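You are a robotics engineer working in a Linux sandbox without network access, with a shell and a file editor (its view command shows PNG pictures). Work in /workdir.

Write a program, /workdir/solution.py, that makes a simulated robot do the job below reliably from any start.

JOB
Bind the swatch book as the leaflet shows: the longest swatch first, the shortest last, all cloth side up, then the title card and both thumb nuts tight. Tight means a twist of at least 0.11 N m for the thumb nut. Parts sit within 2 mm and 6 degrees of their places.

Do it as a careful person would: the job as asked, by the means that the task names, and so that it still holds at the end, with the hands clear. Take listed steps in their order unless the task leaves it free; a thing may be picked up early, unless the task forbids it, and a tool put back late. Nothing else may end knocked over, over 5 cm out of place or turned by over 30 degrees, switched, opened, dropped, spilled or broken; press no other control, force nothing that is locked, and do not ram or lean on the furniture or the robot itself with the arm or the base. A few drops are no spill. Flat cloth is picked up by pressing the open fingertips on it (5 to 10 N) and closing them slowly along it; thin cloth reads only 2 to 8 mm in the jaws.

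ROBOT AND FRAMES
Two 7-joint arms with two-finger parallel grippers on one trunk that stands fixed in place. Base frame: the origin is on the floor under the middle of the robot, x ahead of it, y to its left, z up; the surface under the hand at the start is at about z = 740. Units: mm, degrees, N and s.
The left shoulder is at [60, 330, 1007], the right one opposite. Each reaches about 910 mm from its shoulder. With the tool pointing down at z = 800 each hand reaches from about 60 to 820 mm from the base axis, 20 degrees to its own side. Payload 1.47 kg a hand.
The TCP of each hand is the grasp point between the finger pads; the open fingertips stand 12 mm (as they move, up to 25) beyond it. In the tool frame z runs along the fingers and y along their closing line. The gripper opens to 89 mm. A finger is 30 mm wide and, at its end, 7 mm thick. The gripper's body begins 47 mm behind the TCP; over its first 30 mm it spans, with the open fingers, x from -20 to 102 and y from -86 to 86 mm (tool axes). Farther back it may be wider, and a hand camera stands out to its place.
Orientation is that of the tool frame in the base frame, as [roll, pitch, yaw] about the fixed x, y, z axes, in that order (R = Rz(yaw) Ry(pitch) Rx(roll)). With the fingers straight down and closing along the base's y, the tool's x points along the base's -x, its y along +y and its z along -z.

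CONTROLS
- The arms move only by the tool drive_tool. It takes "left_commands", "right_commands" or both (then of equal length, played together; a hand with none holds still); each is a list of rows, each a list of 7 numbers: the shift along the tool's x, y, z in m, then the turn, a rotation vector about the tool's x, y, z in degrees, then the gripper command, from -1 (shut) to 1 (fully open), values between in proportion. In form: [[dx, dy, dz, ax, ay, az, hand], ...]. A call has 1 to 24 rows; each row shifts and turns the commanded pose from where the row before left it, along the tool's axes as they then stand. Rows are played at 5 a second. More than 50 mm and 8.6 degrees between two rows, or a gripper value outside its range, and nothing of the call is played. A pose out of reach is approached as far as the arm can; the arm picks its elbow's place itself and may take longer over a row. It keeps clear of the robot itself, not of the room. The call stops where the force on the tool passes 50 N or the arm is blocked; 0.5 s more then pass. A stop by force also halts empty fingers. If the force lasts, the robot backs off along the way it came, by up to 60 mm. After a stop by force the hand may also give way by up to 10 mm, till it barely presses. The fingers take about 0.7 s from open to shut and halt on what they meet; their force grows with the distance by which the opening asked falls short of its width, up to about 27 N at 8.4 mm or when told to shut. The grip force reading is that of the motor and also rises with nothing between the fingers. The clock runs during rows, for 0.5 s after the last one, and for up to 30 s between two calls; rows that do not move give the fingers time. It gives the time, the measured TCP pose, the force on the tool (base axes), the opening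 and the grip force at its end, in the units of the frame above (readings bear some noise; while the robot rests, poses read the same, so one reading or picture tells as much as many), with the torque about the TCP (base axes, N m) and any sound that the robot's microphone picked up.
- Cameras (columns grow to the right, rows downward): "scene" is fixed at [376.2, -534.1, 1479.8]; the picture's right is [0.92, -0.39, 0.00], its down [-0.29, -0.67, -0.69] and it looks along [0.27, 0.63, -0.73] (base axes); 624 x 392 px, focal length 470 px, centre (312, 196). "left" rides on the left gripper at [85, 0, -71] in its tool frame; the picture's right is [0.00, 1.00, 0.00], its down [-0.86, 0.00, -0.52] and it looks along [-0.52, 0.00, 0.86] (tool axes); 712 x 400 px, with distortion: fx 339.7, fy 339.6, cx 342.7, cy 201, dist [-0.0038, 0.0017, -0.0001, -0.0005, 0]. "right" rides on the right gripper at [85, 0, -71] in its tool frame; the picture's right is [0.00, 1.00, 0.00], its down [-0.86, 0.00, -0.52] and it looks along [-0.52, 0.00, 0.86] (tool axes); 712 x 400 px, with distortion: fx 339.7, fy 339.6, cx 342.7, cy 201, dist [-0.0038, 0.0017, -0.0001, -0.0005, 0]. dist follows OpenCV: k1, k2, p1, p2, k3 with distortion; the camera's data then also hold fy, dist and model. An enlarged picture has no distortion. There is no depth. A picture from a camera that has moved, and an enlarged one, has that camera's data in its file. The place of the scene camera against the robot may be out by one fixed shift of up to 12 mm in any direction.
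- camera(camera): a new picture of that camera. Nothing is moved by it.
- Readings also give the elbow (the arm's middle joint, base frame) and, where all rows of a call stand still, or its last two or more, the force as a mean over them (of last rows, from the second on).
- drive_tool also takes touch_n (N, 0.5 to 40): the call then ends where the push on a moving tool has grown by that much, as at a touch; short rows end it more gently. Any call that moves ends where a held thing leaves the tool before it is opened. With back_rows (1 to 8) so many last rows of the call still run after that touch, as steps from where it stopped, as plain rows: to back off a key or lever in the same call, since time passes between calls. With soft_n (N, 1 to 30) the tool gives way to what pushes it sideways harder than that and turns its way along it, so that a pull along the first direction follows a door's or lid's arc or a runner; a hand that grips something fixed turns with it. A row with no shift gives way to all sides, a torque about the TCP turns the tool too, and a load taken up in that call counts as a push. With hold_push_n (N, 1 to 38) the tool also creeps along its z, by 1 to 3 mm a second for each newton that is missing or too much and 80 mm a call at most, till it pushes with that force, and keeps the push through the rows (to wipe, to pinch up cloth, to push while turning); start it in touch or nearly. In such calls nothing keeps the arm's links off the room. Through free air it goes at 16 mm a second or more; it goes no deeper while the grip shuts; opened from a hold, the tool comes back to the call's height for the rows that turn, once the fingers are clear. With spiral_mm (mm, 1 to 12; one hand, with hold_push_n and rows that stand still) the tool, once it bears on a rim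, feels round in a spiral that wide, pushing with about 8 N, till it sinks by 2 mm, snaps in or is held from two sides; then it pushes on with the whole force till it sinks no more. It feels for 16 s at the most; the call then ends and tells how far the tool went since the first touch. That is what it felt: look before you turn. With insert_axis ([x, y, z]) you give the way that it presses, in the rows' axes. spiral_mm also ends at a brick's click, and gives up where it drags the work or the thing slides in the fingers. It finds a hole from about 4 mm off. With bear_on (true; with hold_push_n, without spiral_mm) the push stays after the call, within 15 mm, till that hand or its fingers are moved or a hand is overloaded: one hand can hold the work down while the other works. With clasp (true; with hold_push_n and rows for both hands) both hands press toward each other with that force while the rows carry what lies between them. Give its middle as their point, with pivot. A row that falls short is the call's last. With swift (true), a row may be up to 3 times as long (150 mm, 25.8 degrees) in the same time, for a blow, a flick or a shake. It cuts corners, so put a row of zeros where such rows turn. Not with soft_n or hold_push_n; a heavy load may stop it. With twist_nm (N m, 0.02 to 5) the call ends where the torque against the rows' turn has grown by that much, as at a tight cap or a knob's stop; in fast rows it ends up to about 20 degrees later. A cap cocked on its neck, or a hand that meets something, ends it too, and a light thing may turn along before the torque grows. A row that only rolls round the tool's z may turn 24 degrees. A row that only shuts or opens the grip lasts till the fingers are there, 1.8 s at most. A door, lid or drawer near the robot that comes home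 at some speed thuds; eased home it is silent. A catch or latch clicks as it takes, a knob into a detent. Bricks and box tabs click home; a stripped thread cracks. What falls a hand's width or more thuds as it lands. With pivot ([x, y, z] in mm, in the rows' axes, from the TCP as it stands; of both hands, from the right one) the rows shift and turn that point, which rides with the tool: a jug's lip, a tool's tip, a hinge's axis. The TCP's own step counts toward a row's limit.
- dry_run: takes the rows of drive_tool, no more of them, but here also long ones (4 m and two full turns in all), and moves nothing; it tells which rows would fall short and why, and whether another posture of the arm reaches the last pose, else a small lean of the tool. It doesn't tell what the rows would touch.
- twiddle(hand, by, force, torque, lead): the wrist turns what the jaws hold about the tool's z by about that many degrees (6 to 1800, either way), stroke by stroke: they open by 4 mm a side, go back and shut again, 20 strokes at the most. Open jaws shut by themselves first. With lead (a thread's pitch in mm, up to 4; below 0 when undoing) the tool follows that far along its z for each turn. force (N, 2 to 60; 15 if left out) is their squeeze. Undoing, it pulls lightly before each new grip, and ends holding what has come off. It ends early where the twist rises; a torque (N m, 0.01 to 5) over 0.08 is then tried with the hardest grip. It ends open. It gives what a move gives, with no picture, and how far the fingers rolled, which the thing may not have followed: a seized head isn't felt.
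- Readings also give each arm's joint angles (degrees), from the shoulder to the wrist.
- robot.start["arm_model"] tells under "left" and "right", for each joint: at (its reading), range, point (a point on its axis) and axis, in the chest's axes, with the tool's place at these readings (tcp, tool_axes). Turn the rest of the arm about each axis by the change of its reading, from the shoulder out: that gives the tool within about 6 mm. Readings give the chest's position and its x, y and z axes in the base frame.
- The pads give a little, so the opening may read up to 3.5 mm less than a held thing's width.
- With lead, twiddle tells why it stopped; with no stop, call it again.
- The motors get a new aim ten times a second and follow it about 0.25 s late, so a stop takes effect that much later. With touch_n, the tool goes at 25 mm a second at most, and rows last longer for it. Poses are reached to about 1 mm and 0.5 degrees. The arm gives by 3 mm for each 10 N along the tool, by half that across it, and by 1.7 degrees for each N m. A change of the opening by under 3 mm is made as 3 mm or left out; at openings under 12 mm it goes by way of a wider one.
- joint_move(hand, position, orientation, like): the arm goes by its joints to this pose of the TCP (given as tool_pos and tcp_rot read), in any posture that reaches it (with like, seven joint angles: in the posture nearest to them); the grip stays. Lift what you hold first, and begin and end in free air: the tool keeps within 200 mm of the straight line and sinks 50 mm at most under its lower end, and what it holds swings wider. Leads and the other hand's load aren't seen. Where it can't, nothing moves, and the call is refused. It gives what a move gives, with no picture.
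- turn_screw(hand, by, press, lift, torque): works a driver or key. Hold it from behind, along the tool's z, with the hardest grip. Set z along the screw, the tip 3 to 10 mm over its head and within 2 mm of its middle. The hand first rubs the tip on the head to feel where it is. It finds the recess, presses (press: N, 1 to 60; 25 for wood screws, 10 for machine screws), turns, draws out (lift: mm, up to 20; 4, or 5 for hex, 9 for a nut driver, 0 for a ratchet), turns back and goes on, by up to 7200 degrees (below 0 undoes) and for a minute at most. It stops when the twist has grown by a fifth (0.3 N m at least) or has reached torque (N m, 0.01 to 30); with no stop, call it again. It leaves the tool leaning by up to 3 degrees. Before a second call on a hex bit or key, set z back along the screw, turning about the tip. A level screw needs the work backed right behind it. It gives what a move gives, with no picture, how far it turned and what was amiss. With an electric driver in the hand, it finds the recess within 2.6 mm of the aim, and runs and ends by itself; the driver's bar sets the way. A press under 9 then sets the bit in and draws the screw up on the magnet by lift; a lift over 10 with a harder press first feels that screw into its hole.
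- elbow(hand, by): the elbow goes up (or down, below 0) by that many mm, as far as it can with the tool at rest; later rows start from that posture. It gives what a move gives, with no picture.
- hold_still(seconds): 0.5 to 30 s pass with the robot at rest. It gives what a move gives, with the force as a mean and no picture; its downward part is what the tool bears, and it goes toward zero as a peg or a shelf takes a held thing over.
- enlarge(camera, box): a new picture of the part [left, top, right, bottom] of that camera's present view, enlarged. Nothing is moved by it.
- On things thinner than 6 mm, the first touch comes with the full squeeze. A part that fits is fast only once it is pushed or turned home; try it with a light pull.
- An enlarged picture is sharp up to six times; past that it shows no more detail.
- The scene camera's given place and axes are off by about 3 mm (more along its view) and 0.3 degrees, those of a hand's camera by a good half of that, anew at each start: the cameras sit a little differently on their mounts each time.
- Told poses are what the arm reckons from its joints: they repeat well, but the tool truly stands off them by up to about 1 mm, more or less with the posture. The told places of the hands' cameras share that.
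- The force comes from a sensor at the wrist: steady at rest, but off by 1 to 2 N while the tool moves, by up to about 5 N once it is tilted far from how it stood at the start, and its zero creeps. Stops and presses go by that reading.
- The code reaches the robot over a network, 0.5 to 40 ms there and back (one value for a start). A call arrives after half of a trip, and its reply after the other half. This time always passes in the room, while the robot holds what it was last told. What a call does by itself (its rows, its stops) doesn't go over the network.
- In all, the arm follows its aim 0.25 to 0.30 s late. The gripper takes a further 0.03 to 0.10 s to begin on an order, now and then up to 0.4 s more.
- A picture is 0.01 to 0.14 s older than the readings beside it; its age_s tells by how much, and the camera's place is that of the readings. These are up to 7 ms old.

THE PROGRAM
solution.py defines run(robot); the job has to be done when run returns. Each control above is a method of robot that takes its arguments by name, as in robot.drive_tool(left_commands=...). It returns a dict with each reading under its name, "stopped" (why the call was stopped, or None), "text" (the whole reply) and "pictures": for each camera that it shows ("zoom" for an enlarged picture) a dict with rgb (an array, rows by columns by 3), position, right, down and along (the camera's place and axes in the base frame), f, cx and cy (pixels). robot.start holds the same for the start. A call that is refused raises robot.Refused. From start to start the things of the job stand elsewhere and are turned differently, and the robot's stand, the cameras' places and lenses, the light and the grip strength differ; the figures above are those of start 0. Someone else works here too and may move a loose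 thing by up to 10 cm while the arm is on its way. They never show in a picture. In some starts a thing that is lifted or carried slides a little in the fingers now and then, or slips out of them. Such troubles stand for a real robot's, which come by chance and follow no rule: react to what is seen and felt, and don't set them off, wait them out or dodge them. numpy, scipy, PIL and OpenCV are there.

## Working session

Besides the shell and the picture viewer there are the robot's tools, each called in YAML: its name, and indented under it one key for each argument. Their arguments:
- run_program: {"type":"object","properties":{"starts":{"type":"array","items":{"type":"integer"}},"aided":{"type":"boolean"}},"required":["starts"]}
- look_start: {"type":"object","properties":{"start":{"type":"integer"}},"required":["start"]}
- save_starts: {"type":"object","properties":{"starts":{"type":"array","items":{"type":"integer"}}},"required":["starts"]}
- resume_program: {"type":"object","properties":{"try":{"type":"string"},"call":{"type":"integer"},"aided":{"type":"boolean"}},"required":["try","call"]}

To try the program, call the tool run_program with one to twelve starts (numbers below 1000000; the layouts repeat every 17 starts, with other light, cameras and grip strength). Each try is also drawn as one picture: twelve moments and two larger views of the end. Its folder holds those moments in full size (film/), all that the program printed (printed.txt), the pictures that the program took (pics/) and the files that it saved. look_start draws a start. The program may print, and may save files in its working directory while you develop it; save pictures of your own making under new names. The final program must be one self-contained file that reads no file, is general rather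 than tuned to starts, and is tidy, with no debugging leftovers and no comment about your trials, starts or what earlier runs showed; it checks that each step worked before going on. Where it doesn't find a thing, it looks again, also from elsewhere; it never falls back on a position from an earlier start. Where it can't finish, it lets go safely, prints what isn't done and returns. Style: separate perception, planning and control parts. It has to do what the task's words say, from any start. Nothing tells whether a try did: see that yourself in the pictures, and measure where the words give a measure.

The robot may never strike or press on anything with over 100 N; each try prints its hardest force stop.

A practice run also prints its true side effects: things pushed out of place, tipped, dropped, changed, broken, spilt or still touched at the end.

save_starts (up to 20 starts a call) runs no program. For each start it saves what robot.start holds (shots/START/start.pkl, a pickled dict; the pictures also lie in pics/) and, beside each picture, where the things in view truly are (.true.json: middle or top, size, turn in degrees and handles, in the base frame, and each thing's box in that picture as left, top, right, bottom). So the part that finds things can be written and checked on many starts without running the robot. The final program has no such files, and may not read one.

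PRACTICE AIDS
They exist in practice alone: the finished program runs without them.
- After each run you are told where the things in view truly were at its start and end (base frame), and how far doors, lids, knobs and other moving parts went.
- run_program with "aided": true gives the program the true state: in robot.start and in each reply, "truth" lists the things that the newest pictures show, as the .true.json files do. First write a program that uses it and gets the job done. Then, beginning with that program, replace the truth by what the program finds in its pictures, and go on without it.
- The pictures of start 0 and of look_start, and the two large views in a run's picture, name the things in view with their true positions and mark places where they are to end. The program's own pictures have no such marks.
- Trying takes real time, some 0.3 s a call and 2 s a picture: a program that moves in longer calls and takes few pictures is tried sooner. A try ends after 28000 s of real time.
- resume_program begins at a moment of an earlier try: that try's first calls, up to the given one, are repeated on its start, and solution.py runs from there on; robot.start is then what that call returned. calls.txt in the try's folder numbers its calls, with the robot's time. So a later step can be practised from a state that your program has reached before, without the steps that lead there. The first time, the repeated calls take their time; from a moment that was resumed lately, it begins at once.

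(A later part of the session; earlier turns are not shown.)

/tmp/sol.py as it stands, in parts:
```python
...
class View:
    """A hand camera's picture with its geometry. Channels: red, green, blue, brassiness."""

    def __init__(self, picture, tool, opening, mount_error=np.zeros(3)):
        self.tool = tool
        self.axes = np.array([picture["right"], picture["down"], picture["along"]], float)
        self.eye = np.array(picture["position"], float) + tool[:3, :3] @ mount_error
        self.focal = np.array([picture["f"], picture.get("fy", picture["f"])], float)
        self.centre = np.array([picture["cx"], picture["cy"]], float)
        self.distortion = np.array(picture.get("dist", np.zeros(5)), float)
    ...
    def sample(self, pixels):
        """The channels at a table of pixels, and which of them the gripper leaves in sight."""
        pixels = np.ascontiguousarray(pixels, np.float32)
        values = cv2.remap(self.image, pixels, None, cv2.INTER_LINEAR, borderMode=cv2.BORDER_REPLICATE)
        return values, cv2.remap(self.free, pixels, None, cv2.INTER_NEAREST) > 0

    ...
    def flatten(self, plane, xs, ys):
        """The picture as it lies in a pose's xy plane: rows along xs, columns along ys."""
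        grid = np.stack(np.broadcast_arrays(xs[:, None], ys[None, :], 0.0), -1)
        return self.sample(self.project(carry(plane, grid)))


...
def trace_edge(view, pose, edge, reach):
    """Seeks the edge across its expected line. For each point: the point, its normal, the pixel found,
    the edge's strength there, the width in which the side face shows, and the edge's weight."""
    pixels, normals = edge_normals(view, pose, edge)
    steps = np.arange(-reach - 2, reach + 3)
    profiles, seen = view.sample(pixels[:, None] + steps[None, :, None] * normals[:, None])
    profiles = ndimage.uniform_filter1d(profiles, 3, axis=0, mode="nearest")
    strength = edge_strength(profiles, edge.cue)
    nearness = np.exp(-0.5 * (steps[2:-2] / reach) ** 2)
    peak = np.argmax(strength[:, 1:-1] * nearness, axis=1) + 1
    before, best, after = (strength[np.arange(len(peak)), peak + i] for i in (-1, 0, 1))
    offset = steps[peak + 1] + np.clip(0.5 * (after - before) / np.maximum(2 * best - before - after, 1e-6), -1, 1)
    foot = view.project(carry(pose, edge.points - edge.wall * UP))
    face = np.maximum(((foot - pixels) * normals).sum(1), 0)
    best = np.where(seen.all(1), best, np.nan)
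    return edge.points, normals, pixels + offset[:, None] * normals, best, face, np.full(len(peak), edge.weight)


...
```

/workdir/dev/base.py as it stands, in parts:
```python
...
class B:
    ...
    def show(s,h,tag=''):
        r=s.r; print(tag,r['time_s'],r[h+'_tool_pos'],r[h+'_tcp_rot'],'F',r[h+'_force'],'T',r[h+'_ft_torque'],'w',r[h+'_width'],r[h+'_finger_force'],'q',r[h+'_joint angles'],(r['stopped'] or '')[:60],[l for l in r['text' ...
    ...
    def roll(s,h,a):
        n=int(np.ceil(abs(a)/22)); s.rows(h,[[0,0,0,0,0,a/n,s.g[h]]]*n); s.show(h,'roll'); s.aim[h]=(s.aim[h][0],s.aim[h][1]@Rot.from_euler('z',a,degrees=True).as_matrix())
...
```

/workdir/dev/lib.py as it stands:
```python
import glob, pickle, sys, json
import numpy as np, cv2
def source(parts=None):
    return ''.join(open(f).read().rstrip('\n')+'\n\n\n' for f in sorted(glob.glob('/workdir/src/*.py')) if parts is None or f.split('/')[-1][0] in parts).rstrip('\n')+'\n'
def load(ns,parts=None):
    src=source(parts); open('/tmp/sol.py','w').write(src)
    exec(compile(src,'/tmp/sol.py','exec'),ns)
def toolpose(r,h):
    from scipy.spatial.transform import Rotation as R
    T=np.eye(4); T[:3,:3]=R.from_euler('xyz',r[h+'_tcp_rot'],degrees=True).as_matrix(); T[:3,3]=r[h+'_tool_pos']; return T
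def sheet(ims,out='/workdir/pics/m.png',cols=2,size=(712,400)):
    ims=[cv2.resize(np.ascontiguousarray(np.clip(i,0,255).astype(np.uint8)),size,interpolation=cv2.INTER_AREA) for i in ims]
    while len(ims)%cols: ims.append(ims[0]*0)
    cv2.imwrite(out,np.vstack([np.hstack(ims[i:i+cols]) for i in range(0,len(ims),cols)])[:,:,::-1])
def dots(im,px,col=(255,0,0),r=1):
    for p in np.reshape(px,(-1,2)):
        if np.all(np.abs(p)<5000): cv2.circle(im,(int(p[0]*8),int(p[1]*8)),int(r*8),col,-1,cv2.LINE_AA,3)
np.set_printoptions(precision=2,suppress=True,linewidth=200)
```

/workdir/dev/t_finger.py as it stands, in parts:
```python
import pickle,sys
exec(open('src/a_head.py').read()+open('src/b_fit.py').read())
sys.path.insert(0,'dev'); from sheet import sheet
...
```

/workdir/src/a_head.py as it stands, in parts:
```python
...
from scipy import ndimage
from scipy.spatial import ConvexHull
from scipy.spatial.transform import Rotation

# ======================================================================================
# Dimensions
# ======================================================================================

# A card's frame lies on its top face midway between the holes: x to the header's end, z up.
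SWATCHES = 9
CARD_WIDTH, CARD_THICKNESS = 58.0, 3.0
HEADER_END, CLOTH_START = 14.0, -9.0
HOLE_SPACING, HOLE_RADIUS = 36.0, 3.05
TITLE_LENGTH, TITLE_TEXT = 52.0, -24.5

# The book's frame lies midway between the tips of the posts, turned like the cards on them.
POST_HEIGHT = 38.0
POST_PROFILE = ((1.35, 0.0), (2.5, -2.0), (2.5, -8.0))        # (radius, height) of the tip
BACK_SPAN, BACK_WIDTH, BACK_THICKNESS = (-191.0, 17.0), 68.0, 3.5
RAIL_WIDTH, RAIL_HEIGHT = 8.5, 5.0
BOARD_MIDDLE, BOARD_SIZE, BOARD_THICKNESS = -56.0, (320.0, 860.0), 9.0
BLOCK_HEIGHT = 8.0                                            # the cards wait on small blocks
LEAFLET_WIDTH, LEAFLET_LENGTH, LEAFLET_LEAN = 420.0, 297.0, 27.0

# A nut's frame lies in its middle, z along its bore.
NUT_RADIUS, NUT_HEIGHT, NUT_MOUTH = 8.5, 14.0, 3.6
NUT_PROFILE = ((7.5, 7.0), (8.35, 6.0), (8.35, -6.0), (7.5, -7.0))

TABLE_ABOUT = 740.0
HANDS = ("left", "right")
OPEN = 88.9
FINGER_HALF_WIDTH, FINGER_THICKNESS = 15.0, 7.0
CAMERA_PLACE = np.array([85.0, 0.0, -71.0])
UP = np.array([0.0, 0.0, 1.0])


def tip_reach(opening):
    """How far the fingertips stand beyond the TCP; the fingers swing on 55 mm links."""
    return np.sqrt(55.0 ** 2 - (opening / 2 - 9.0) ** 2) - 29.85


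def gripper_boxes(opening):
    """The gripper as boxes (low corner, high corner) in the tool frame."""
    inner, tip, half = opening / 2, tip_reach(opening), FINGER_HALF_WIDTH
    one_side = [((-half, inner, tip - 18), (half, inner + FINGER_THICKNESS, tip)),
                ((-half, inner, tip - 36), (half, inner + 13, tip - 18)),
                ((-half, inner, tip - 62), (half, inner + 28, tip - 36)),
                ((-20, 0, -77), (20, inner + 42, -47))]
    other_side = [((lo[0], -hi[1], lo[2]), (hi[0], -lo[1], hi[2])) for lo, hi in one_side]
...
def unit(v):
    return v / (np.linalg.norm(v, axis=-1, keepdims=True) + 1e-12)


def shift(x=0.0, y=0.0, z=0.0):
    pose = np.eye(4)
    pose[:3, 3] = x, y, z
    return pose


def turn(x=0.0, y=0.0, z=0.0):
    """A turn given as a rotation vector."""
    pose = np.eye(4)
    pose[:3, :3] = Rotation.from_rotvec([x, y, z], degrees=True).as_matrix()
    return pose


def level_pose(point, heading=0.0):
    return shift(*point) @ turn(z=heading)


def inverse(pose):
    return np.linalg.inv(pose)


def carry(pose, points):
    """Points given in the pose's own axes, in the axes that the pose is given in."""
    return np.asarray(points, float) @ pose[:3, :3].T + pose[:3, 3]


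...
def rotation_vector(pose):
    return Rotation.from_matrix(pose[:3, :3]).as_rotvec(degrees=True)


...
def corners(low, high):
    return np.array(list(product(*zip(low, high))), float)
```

View /workdir/pics/m.png

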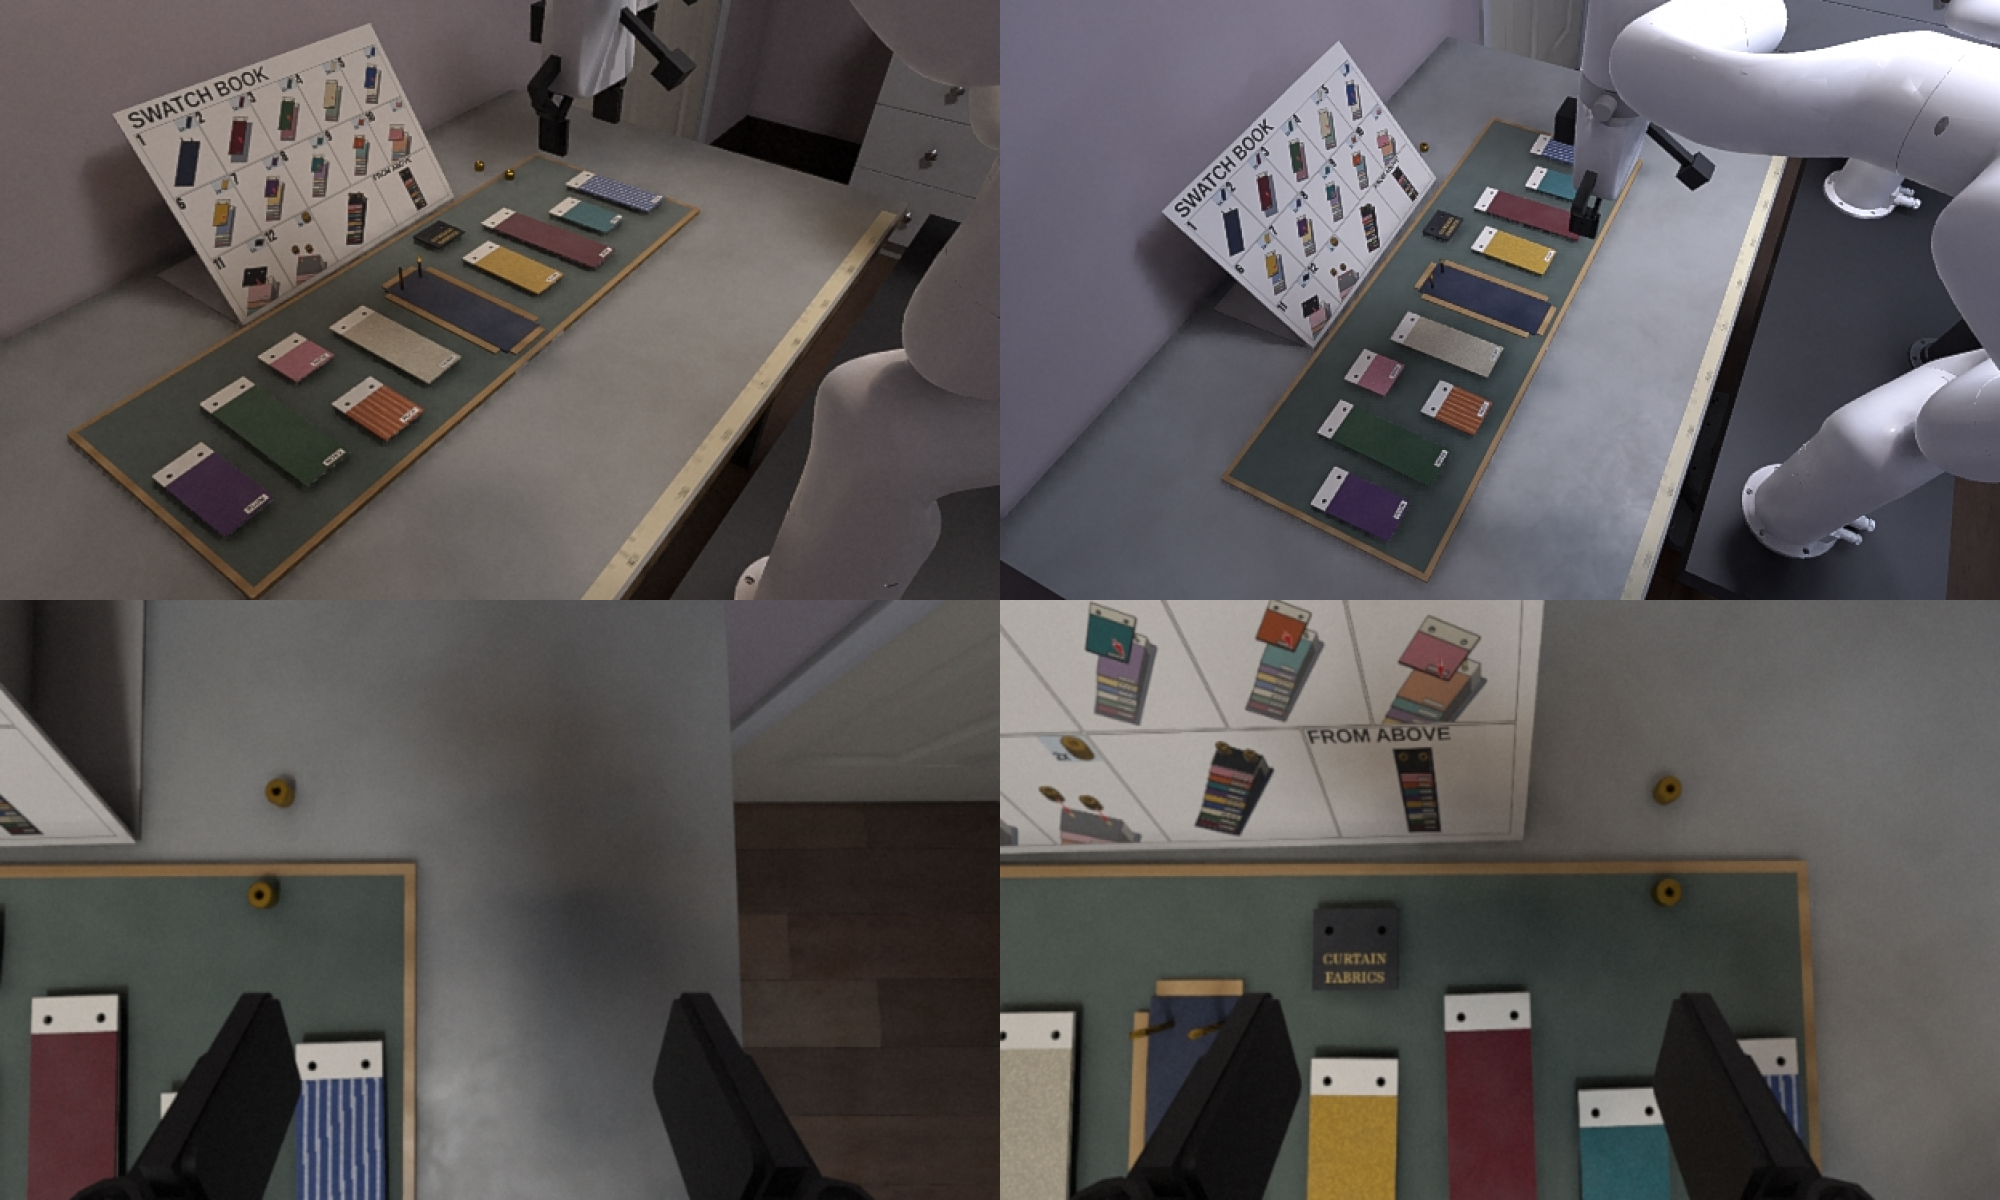

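```bash
cd /workdir && python3 - <<'EOF'
s=open('src/a_head.py').read()
a=s.index("# A card's frame lies"); b=s.index("# ======================================================================================\n# Poses")
s=s[:a]+'''# A card's frame lies on its top face midway between the holes: x to the header's end, z up.
SWATCHES, LENGTH_STEP = 9, 16.0
CARD_WIDTH, CARD_THICKNESS = 58.0, 3.0
HEADER_END, CLOTH_START = 14.0, -8.3
HOLE_PLACES, HOLE_RADIUS = (-18.0, 18.0), 3.15
TITLE_LENGTH, TITLE_LINES = 52.0, ((-21.3, -15.0), (-33.0, -26.7))
BLOCK_SIZE = (8.0, 22.0, 8.0)                  # a card waits on two blocks, HEADER_END from its ends

# The book's frame lies midway between the tips of the posts, turned like the cards on them.
# Rectangles are (lowest x, lowest y, highest x, highest y); profiles are (radius, height).
POST_HEIGHT, POST_PROFILE = 38.0, ((1.5, 0.0), (2.5, -1.2), (2.5, -9.0))
BACK, BACK_THICKNESS = (-191.0, -34.0, 17.0, 34.0), 3.5
RAILS = ((-181, 34.5, 7, 44.5), (-181, -44.5, 7, -34.5), (17.5, -30, 27.5, 30), (-201.5, -30, -191.5, 30))
RAIL_HEIGHT = 5.0
BOARD, BOARD_THICKNESS = (-216.0, -430.0, 104.0, 430.0), 9.0

# The leaflet's frame lies at the middle of its foot: x up its face, z out of it.
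LEAFLET_WIDTH, LEAFLET_LENGTH, LEAFLET_SLOPE = 420.0, 297.0, 63.0

# A nut's frame lies in its middle, z along its bore.
NUT_RADIUS, NUT_HEIGHT, NUT_FACE, NUT_MOUTH = 8.5, 14.0, 7.5, 3.6
NUT_PROFILE = ((NUT_FACE, 7.0), (8.35, 6.0), (8.35, -6.0), (NUT_FACE, -7.0))

TABLE_ABOUT = 740.0
HANDS = ("left", "right")
OPEN = 88.9
FINGER_HALF_WIDTH = 15.0
CAMERA_PLACE = np.array([85.0, 0.0, -70.5])
UP = np.array([0.0, 0.0, 1.0])


def tip_reach(opening):
    """How far the fingertips stand beyond the TCP; the fingers swing on 55 mm links."""
    return np.sqrt(55.0 ** 2 - (opening / 2 - 9.0) ** 2) - 29.85


def finger_boxes(opening):
    """The fingers as boxes (low corner, high corner) in the tool frame."""
    inner, tip, half = opening / 2, tip_reach(opening), FINGER_HALF_WIDTH
    one = [((-half, inner, tip - 15), (half, inner + 7.7, tip)),
           ((-half, inner, tip - 36), (half, inner + 10, tip - 15)),
           ((-half, inner, tip - 62), (half, inner + 24, tip - 36)),
           ((-20, 0, -77), (20, inner + 42, -47))]
    return np.array(one + [((lo[0], -hi[1], lo[2]), (hi[0], -lo[1], hi[2])) for lo, hi in one], float)


BODY_BOXES = np.array([((-38, -52, -160), (38, 52, -77)), ((60, -20, -110), (108, 20, -47))], float)


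'''+s[b:]
open('src/a_head.py','w').write(s)
EOF
cat > src/b_fit.py <<'EOF'
# ======================================================================================
# Perception: pictures and the fitting of edges
# ======================================================================================

class View:
    """A hand camera's picture with its geometry. Channels: red, green, blue, brassiness."""

    def __init__(self, picture, tool, camera_place, opening=None):
        self.tool = tool
        self.eye = carry(tool, camera_place)
        self.axes = np.array([picture["right"], picture["down"], picture["along"]], float)
        self.focal = np.array([picture["f"], picture.get("fy", picture["f"])], float)
        self.centre = np.array([picture["cx"], picture["cy"]], float)
        self.distortion = np.array(picture.get("dist", np.zeros(5)), float)
        rgb = cv2.GaussianBlur(np.asarray(picture["rgb"], np.float32), (0, 0), 0.6)
        red, green, blue = np.moveaxis(rgb, -1, 0)
        self.image = np.dstack([rgb, (np.minimum(red, 1.3 * green) - blue) / (red + blue + 12)])
        self.free = np.zeros(red.shape, np.uint8)
        self.free[2:-2, 2:-2] = 1
        if opening is not None:
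            for low, high in finger_boxes(opening):
                self.paint(self.free, carry(tool, corners(low - 0.5, high + 0.5)), 0)

    def scale(self, point):
        """Pixels per mm at a point."""
        return self.focal[0] / max((point - self.eye) @ self.axes[2], 1.0)

    def project(self, points):
        local = (points - self.eye) @ self.axes.T
        flat = np.clip(local[..., :2] / np.maximum(local[..., 2:], 1.0), -3, 3)
        x, y = flat[..., 0], flat[..., 1]
        k1, k2, p1, p2, k3 = self.distortion
        r2 = x * x + y * y
        radial = 1 + r2 * (k1 + r2 * (k2 + r2 * k3))
        bent = np.stack([x * radial + 2 * p1 * x * y + p2 * (r2 + 2 * x * x),
                         y * radial + p1 * (r2 + 2 * y * y) + 2 * p2 * x * y], -1)
        return bent * self.focal + self.centre

    def at_height(self, point, z):
        """Where the line of sight through a point passes the height z."""
        return self.eye + (point - self.eye) * (z - self.eye[2]) / (point[2] - self.eye[2])

    def paint(self, mask, points, value):
        outline = cv2.convexHull(np.round(self.project(points)).astype(np.int32))
        cv2.fillConvexPoly(mask, outline, value)

    def sample(self, pixels):
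        """The channels at a table of pixels, and which of them the gripper leaves in sight."""
        pixels = np.ascontiguousarray(pixels, np.float32)
        values = cv2.remap(self.image, pixels, None, cv2.INTER_LINEAR, borderMode=cv2.BORDER_REPLICATE)
        return values, cv2.remap(self.free, pixels, None, cv2.INTER_NEAREST) > 0

    def shows(self, points):
        return self.sample(self.project(np.reshape(points, (1, -1, 3))))[1].all()

    def flatten(self, plane, xs, ys):
        """The picture as it lies in a pose's xy plane: rows along xs, columns along ys."""
        grid = np.stack(np.broadcast_arrays(xs[:, None], ys[None, :], 0.0), -1)
        return self.sample(self.project(carry(plane, grid)))


@dataclass
class Edge:
    """A run of points on a thing's edge, with the thing on its left as the camera sees it."""
    points: np.ndarray
    cue: str               # the thing is "lighter", "darker" or more "brass", or just another "colour"
    wall: float = 0.0      # the depth of the side face under the edge, which blurs it where it shows
    weight: float = 1.0


@dataclass
class Fit:
    pose: np.ndarray
    support: float         # the share of the model's edges that the picture bears out


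def straight(a, b, z=0.0, step=1.5):
    count = max(4, int(np.hypot(b[0] - a[0], b[1] - a[1]) / step))
    return np.linspace((*a, z), (*b, z), count)


def sides(rectangle, z=0.0, step=1.5, corner=2.0):
    """A rectangle's sides without its corners: at the highest x, the highest y, the lowest x, the lowest y."""
    x0, y0, x1, y1 = rectangle
    return [straight((x1, y0 + corner), (x1, y1 - corner), z, step),
            straight((x1 - corner, y1), (x0 + corner, y1), z, step),
            straight((x0, y1 - corner), (x0, y0 + corner), z, step),
            straight((x0 + corner, y0), (x1 - corner, y0), z, step)]


def ring(radius, z=0.0, y=0.0, count=24):
    angles = np.arange(count) * 2 * np.pi / count
    return np.stack([radius * np.cos(angles), y + radius * np.sin(angles), np.full(count, z)], -1)


def silhouette(view, pose, profile, y=0.0, count=48):
    """The outline of a convex turned part, as points on it, from its lowest point on."""
    points = np.vstack([ring(radius, z, y, 48) for radius, z in profile])
    pixels = view.project(carry(pose, points))
    order = cv2.convexHull(pixels.astype(np.float32), clockwise=True, returnPoints=False)[:, 0]
    order = np.roll(order, -np.argmin(points[order, 2]))
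    order = np.append(order, order[0])
    length = np.append(0, np.cumsum(np.linalg.norm(np.diff(pixels[order], axis=0), axis=1)))
    stations = np.linspace(0, length[-1], count, endpoint=False)
    return np.stack([np.interp(stations, length, points[order, axis]) for axis in range(3)], -1)


def contrast(inside, outside, level, cue):
    """How strongly the channels change from inside to outside in the way that the cue says."""
    change = inside - outside
    if cue == "brass":
        return change[..., 3]
    if cue == "colour":
        return np.linalg.norm(change[..., :3], axis=-1) / np.sqrt(3) / (level + 12)
    return change[..., :3].mean(-1) / (level + 12) * (1 if cue == "lighter" else -1)


def outward(pixels):
    along = unit(np.gradient(pixels, axis=-2))
    return np.stack([-along[..., 1], along[..., 0]], -1)


def edge_scores(view, edges, poses, gap=1.5):
    """For each of many poses, how well the picture changes across the edges, gap pixels to either side."""
    poses = np.asarray(poses)
    scores = np.zeros(len(poses))
    for edge in edges:
        pixels = view.project(edge.points @ poses[:, :3, :3].transpose(0, 2, 1) + poses[:, None, :3, 3])
        across = gap * outward(pixels)
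        (inside, seen_in), (outside, seen_out) = view.sample(pixels - across), view.sample(pixels + across)
        strength = contrast(inside, outside, (inside + outside)[..., :3].mean(-1) / 2, edge.cue)
        scores += edge.weight * (np.tanh(3 * strength) * (seen_in & seen_out)).sum(1)
    return scores


def slide_to_edges(view, edges, pose, span, depths=(0.0,)):
    """Shifts the pose by up to span across the line of sight, to where its edges show best."""
    scale = view.scale(pose[:3, 3])
    steps = np.linspace(-span, span, 2 * int(np.clip(span * scale / 1.5, 2, 14)) + 1)
    axes = np.vstack([view.axes[:2], unit(pose[:3, 3] - view.eye)])
    poses = np.tile(pose, (len(steps) ** 2 * len(depths), 1, 1))
    poses[:, :3, 3] += np.array(list(product(steps, steps, depths))) @ axes
    return poses[np.argmax(edge_scores(view, edges, poses, max(1.5, (steps[1] - steps[0]) * scale)))]


def trace_edge(view, pose, edge, reach):
    """Seeks the edge across its expected line. For each point: the point, its normal, the pixel found,
    the edge's strength there, the width in which the side face shows, and the edge's weight."""
    pixels = view.project(carry(pose, edge.points))
    normals = outward(pixels)
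    steps = np.arange(-reach - 2, reach + 3)
    profiles, seen = view.sample(pixels[:, None] + steps[None, :, None] * normals[:, None])
    profiles = ndimage.uniform_filter1d(profiles, 3, axis=0, mode="nearest")
    level = profiles[..., :3].mean(axis=(1, 2))[:, None]
    strength = contrast(profiles[:, :-2], profiles[:, 2:], level, edge.cue)
    nearness = np.exp(-0.5 * (steps[2:-2] / reach) ** 2)
    peak = np.argmax(strength[:, 1:-1] * nearness, axis=1) + 1
    before, best, after = (strength[np.arange(len(peak)), peak + i] for i in (-1, 0, 1))
    between = 0.5 * (after - before) / np.maximum(2 * best - before - after, 1e-6)
    found = pixels + (steps[peak + 1] + np.clip(between, -1, 1))[:, None] * normals
    foot = view.project(carry(pose, edge.points - edge.wall * UP))
    face = np.maximum(((foot - pixels) * normals).sum(1), 0)
    return edge.points, normals, found, np.where(seen.all(1), best, np.nan), face, np.full(len(peak), edge.weight)


def fit_edges(view, model, start, loose, reach=2.0):
    """Moves a model from its start pose onto the picture's edges, which are at most reach away.
    loose tells how uncertain the start is, along and about its own axes."""
    pose, loose, scale = start, np.array(loose, float), view.scale(start[:3, 3])
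    noise = max(0.35, 0.06 * scale)
    nudges = [shift(*0.1 * axis) for axis in np.eye(3)] + [turn(*0.1 * axis) for axis in np.eye(3)]

    def misses(trial):
        return ((found - view.project(carry(trial, points))) * normals).sum(1)

    for share in (1.0, 0.6, 0.35, 0.2):
        band = int(np.clip(share * reach * scale, 2, 40))
        traces = [trace_edge(view, pose, edge, band) for edge in model(view, pose)]
        points, normals, found, strength, face, weight = (np.concatenate(part) for part in zip(*traces))
        seen, strength = np.isfinite(strength), np.nan_to_num(strength)
        trust = weight * np.clip(strength / 0.08, 0, 1) ** 2 / (1 + (face / (2 * noise)) ** 2)
        for spread in (0.5 * band, 0.25 * band, 0.1 * band):
            miss = misses(pose)
            slopes = np.stack([(miss - misses(pose @ nudge)) / 0.1 for nudge in nudges], -1)
            weights = trust / (1 + (miss / max(spread, noise)) ** 2) / (3 * noise) ** 2
            drift = inverse(start) @ pose
            drift = np.append(drift[:3, 3], rotation_vector(drift))
            step = np.linalg.solve(slopes.T @ (slopes * weights[:, None]) + np.diag(loose ** -2),
                                   slopes.T @ (miss * weights) - drift / loose ** 2)
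            pose = pose @ shift(*step[:3]) @ turn(*step[3:])
    miss = misses(pose)
    borne_out = (strength > 0.03) & (miss > -3 * noise) & (miss < 3 * noise + face)
    return Fit(pose, weight[borne_out].sum() / max(weight[seen].sum(), 0.7 * weight.sum()))
EOF
cat > src/c_models.py <<'EOF'
# ======================================================================================
# Perception: the things' edges, and their poses from a guess
# ======================================================================================

@dataclass(eq=False)
class Card:
    pose: np.ndarray
    length: float = None           # unknown until its tail has been seen
    is_title: bool = False

    @property
    def name(self):
        return "the title card" if self.is_title else f"the {self.length:.0f} mm swatch"

    @property
    def rectangle(self):
        return HEADER_END - (self.length or TITLE_LENGTH), -CARD_WIDTH / 2, HEADER_END, CARD_WIDTH / 2

    @property
    def box(self):
        return box_of(self.rectangle, -CARD_THICKNESS, 0)

    def edges(self, view=None, pose=None):
        cue, half = "colour" if self.is_title else "lighter", CARD_WIDTH / 2
        tail = self.rectangle[0]
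        face = self.rectangle if self.is_title else (CLOTH_START, -half, HEADER_END, half)
        edges = [Edge(ring(HOLE_RADIUS, y=y)[::-1], cue, CARD_THICKNESS, 0.6) for y in HOLE_PLACES]
        edges += [Edge(side, cue, CARD_THICKNESS * (self.is_title or i != 2)) for i, side in enumerate(sides(face))]
        if not self.is_title:
            cloth = sides((max(tail, -70), -half, CLOTH_START, half), step=3)
            edges += [Edge(side, "colour", CARD_THICKNESS, 0.5) for side in cloth[1::2]]
        return edges


@dataclass(eq=False)
class Nut:
    pose: np.ndarray
    name = "a thumb nut"
    box = corners((-NUT_RADIUS, -NUT_RADIUS, -NUT_HEIGHT / 2), (NUT_RADIUS, NUT_RADIUS, NUT_HEIGHT / 2))

    @staticmethod
    def edges(view, pose):
        end = np.sign((view.eye - pose[:3, 3]) @ pose[:3, 2]) or 1.0
        edges = [Edge(silhouette(view, pose, NUT_PROFILE), "brass")]
        if abs(unit(view.eye - pose[:3, 3]) @ pose[:3, 2]) > 0.35:
            edges += [Edge(ring(radius, end * NUT_HEIGHT / 2), "colour", 0, 0.5) for radius in (NUT_FACE, NUT_MOUTH)]
        return edges


def post_edges(view, pose, places=HOLE_PLACES):
    edges = []
    for y in places:
        outline = silhouette(view, pose, POST_PROFILE, y)
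        edges += [Edge(outline[outline[:, 2] > POST_PROFILE[-1][1] + 0.01], "brass"),
                  Edge(ring(POST_PROFILE[0][0], y=y, count=16), "colour", 0, 0.5)]
    return edges


def back_edges(view=None, pose=None):
    """The book's back against its rails."""
    return [Edge(side[::-1], "brass") for side in sides(BACK, -POST_HEIGHT + 1, step=4, corner=11)]


def finger_edges(opening):
    inner, tip = opening / 2, tip_reach(opening)
    lines = (((-14.3, inner, tip - 16), (-14.3, inner, tip - 4)),
             ((-12, inner, tip - 1.3), (11, inner, tip - 1.3)),
             ((15, inner + 3, tip - 1.3), (15, inner + 6, tip - 1.3)),
             ((15, inner + 7.8, tip - 3), (15, inner + 7.8, tip - 13)),
             ((15, inner + 8.7, tip - 19), (15, inner + 8.7, tip - 32)))
    runs = [np.linspace(*line, 8) for line in lines]
    return [Edge(run * (1, -1, 1), "darker") for run in runs] + [Edge(run[::-1], "darker") for run in runs]


def locate_camera(picture, tool, opening):
    """Where the camera truly sits on the gripper, from the fingers' outline; None if that doesn't show."""
    view, edges = View(picture, tool, CAMERA_PLACE), finger_edges(opening)
    start = slide_to_edges(view, edges, tool, 5.0, np.arange(-5.0, 5.5))
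    fit = fit_edges(view, lambda *_: edges, start, (3, 3, 3, 0.1, 0.1, 0.1), 1.2)
    return CAMERA_PLACE - (inverse(tool) @ fit.pose)[:3, 3] if fit.support > 0.75 else None


def locate(view, model, guess, search, loose, least_support):
    """The pose of a thing that is at most search away from the guess; None if it isn't there."""
    depths = np.linspace(-1, 1, 5) * loose[2]
    start = slide_to_edges(view, model(view, guess), guess, search, depths)
    fit = fit_edges(view, model, start, loose)
    return fit.pose if fit.support >= least_support else None


def measure_length(view, pose):
    """A swatch's length: the cloth ends at the first sharp change across it. None if that is hidden."""
    xs = np.arange(CLOTH_START - 4, -215, -0.5)
    strip, seen = view.flatten(pose, xs, np.arange(3.0, 26.0))      # the half without the label
    seen = seen.mean(1) > 0.95
    colour = ndimage.gaussian_filter1d(strip[..., :3].mean(1), 1.0, axis=0)
    change = np.abs(colour[6:] - colour[:-6]).max(1) / (colour[:-6].mean(1) + colour[6:].mean(1) + 24) * 2
    ends = np.flatnonzero(change > 0.16)
    if not len(ends):
        return None
    end = ends[0] + np.argmax(change[ends[0]:ends[0] + 8]) + 3
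    return HEADER_END - xs[end] if seen[:end + 6].all() else None
EOF
python3 - <<'EOF'
s=open('/workdir/src/a_head.py').read()
s=s.rstrip('\n')+'''


def box_of(rectangle, bottom, top):
    return corners((*rectangle[:2], bottom), (*rectangle[2:], top))
'''
s=s.replace("from scipy.spatial import ConvexHull\n","")
open('/workdir/src/a_head.py','w').write(s)
EOF
cat > dev/t_close.py <<'EOF'
import sys; sys.path.insert(0,'dev')
from lib import *
import time
load(globals(),'abc')
def resid(v,model,pose):
    out=[]
    for e in model(v,pose):
        pts,n,found,st,face,w=trace_edge(v,pose,e,5)
        m=((found-v.project(carry(pose,pts)))*n).sum(1)/v.scale(pose[:3,3]); ok=(face<.5)&(np.nan_to_num(st)>.03)
        out.append(np.median(m[ok]) if ok.any() else np.nan)
    return np.array(out)
def draw(p,v,model,pose):
    im=p['rgb'].copy()
    for e in model(v,pose): dots(im,v.project(carry(pose,e.points)))
    return im
ims=[]
for run,s in (('008_start1',1),('008_start2',2),('008_start7',7),('008_start11',11),('005_start0',0)):
    L=pickle.load(open(f'runs/{run}/log.pkl','rb'))
    T={t['name']:t for t in json.load(open(glob.glob(f'shots/{s}/pics/*scene*.true.json')[0]))['things']}
    off=np.array(T['book back']['centre'])-[628,134,770]
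    cam={'left':[],'right':[]}
    for tag,p,r,t in L:
        if p['f']<400:
            h='right' if 'right' in tag else 'left'
            t0=time.time(); c=locate_camera(p,toolpose(r,h),r[h+'_width']); 
            cam[h].append(c if c is not None else np.full(3,np.nan))
    for h in cam:
        if cam[h]: print(s,h,np.nanmedian(cam[h],0)-CAMERA_PLACE,np.nanstd(cam[h],0),np.isnan(cam[h]).sum()/3,time.time()-t0); cam[h]=np.nanmedian(cam[h],0)
    for i,(tag,p,r,t) in enumerate(L):
        h='right' if 'right' in tag else 'left'
        v=View(p,toolpose(r,h),cam[h],r[h+'_width'])
        if tag.startswith('cal') and s in (1,): model=Card(None,86).edges; P=np.array([604,334.5,760.] if h=='left' else [659,-155.7,760.])+off; g=level_pose(P); loose=(5,5,3,5,5,5)
        elif tag=='posts': model=post_edges; g=level_pose(np.array([715,134,790.5])+off,90*0); loose=(5,5,3,.3,.3,5)
        elif tag=='titlez': model=Card(None,52,True).edges; g=level_pose([774,24,760.]);loose=(5,5,3,5,5,5)
        elif tag=='nut': model=Nut.edges; g=level_pose([765,-22,756.]);loose=(5,5,3,3,3,1)
        else: continue
        t0=time.time()
        st=slide_to_edges(v,model(v,g),g,6,np.linspace(-3,3,5)); f=fit_edges(v,model,st,loose)
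        print(s,i,tag,f.pose[:3,3]-off,rotation_vector(f.pose),round(f.support,2),resid(v,model,f.pose),round(time.time()-t0,2))
        if s in (0,7): ims.append(draw(p,v,model,f.pose))
sheet(ims[-12:],cols=3)
EOF
time python3 dev/t_close.py
```

```text
1 left [ 1.59  0.1  -0.96] [0.05 0.08 0.05] 0.0 0.05902242660522461
1 right [-2.98  0.38  1.65] [0.03 0.05 0.05] 0.0 0.05953240394592285
1 6 cal left [602.99 334.67 759.37] [ 0.1   0.94 -0.89] 0.97 [ 0.02  0.02   nan -0.01 -0.   -0.01  0.05  0.05] 0.1
1 7 cal left [602.96 334.81 759.05] [ 0.03  0.6  -0.91] 0.98 [ 0.03 -0.01  0.     nan -0.   -0.     nan  0.02] 0.1
1 8 cal left [603.41 334.43 759.05] [ 0.2   0.36 -0.9 ] 1.0 [-0.03  0.03 -0.   -0.01 -0.01   nan  0.01   nan] 0.1
1 9 cal left [603.2  334.4  758.82] [-0.38  1.07 -0.99] 0.99 [ 0.   -0.08  0.     nan -0.01 -0.01   nan  0.02] 0.1
1 10 cal left [603.63 334.61 758.92] [ 0.29  0.93 -0.77] 1.0 [-0.04  0.01 -0.   -0.   -0.01   nan  0.02   nan] 0.1
1 11 cal left [603.28 334.69 759.11] [ 0.18  1.36 -0.87] 1.0 [ 0.05  0.07 -0.   -0.01 -0.01 -0.01  0.06  0.06] 0.1
1 12 cal left [603.17 334.8  759.06] [ 0.11  0.98 -0.89] 0.8 [-0.01 -0.01   nan -0.01  0.   -0.02  0.01  0.01] 0.1
1 13 posts [713.79 134.84 790.16] [ 0.03  0.02 -0.03] 0.98 [-0.01 -0.02 -0.   -0.  ] 0.05
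1 14 posts [714.08 135.09 790.95] [-0.   -0.01  0.18] 0.92 [0.04 0.14 0.04 0.12] 0.05
1 15 posts [713.43 134.8  791.36] [0.   0.01 0.12] 0.91 [ 0.05 -0.04  0.08 -0.02] 0.05
1 16 posts [713.37 134.57 789.6 ] [0.11 0.03 0.13] 0.99 [ 0.02  0.01  0.11 -0.01] 0.05
1 23 cal right [ 658.92 -155.55  759.67] [-0.33  0.77  1.77] 1.0 [ 0.04  0.02   nan -0.   -0.   -0.    0.03  0.03] 0.1
1 24 cal right [ 658.88 -155.71  759.34] [-0.22  0.34  1.66] 1.0 [ 0.05 -0.    0.     nan -0.   -0.02   nan  0.01] 0.1
1 25 cal right [ 658.75 -155.64  759.41] [0.   0.02 1.63] 0.97 [ 0.01  0.04  0.   -0.01  0.     nan  0.03   nan] 0.1
1 26 cal right [ 659.21 -155.36  759.44] [-0.41  0.9   1.52] 1.0 [ 0.01 -0.03 -0.     nan -0.01 -0.02   nan  0.02] 0.1
1 27 cal right [ 658.91 -155.5   759.55] [0.3  0.9  1.71] 1.0 [-0.01  0.01 -0.   -0.02 -0.01   nan  0.04   nan] 0.1
1 28 cal right [ 658.82 -155.63  759.69] [-0.24  1.77  1.65] 1.0 [ 0.1   0.09 -0.   -0.02 -0.   -0.02  0.06  0.05] 0.1
1 29 cal right [ 658.73 -155.63  759.4 ] [-0.02  1.    1.63] 0.89 [-0.    0.01   nan -0.02 -0.   -0.01  0.02  0.04] 0.1
2 left [-0.73 -0.69 -2.52] [0.04 0.05 0.07] 0.0 0.05911898612976074
2 right [-0.16 -0.25  1.38] [0.05 0.06 0.07] 0.0 0.05953574180603027
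2 13 posts [714.12 134.42 790.74] [0.01 0.04 0.02] 0.99 [-0.03 -0.   -0.02  0.  ] 0.05
2 14 posts [714.02 134.7  791.24] [0.01 0.01 0.18] 1.0 [ 0.03 -0.01  0.03 -0.04] 0.05
2 15 posts [713.93 134.68 791.34] [ 0.   -0.01  0.18] 1.0 [ 0.04  0.01  0.04 -0.02] 0.05
2 16 posts [713.97 134.47 790.01] [0.06 0.01 0.17] 0.98 [-0.    0.02  0.1  -0.  ] 0.05
7 left [ 0.92  0.55 -0.62] [0.03 0.07 0.07] 0.0 0.05669736862182617
7 right [ 0.92 -2.37 -0.94] [0.06 0.05 0.08] 0.0 0.057135820388793945
7 13 posts [713.73 134.29 790.76] [-0.01  0.03 -0.27] 1.0 [-0.03 -0.01 -0.03 -0.01] 0.05
7 14 posts [713.63 134.19 791.29] [-0.    0.01 -0.03] 1.0 [ 0.02 -0.01  0.03 -0.01] 0.05
7 15 posts [713.93 133.95 791.24] [-0.    0.   -0.05] 0.97 [ 0.03 -0.01  0.03 -0.01] 0.05
7 16 posts [713.71 133.63 790.22] [ 0.08  0.01 -0.02] 0.99 [ 0.    0.    0.09 -0.01] 0.05
11 left [ 1.56 -1.67 -2.38] [0.04 0.07 0.05] 0.0 0.05685925483703613
11 right [ 1.12  1.3  -0.03] [0.02 0.03 0.04] 0.0 0.05730438232421875
11 13 posts [713.97 134.49 790.56] [ 0.03  0.03 -0.18] 0.94 [-0.02  0.02 -0.03  0.01] 0.05
11 14 posts [714.03 134.34 791.51] [-0.01 -0.    0.17] 0.92 [ 0.04 -0.01  0.02 -0.08] 0.05
11 15 posts [713.83 134.31 791.76] [0.   0.01 0.13] 0.83 [ 0.05 -0.    0.03  0.01] 0.05
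11 16 posts [714.14 133.95 790.13] [0.05 0.03 0.1 ] 0.93 [-0.01 -0.01  0.12 -0.03] 0.05
0 left [-0.8  -0.2  -0.22] [0.04 0.08 0.14] 0.0 0.0577387809753418
0 1 posts [713.89 134.6  791.  ] [-0.    0.    0.07] 0.86 [0.07 0.02 0.06 0.  ] 0.05
0 3 posts [714.21 134.73 790.54] [-0.01 -0.01 -0.08] 0.93 [0.03 0.07 0.05 0.21] 0.05
0 5 posts [713.98 134.36 791.14] [-0.   -0.    0.27] 0.87 [ 0.04 -0.02  0.09 -0.08] 0.05
0 7 posts [714.02 134.76 790.29] [ 0.    0.03 -0.09] 0.98 [-0.03  0.02 -0.03  0.  ] 0.05
0 9 posts [714.25 134.45 790.76] [-0.   0.   0.1] 0.94 [ 0.03 -0.    0.05 -0.06] 0.05
0 11 posts [713.72 134.45 789.53] [ 0.02 -0.    0.13] 0.92 [0.04 0.02 0.07 0.04] 0.05
0 13 posts [713.86 134.59 789.72] [-0.01  0.    0.07] 0.74 [0.07 0.01 0.09 0.01] 0.05
0 21 titlez [773.92  24.66 759.44] [1.7  0.52 0.01] 0.95 [ 0.01  0.07 -0.03  0.   -0.    0.01] 0.1
0 23 titlez [774.04  24.5  759.48] [ 0.74  0.26 -0.01] 0.93 [ 0.01  0.03 -0.05  0.    0.    0.02] 0.1
0 24 nut [764.93 -21.09 756.74] [-0.22  0.42 -0.  ] 0.88 [ 0.02 -0.06 -0.06] 0.06
real	0m7.175s
user	0m7.163s
sys	0m0.293s
```

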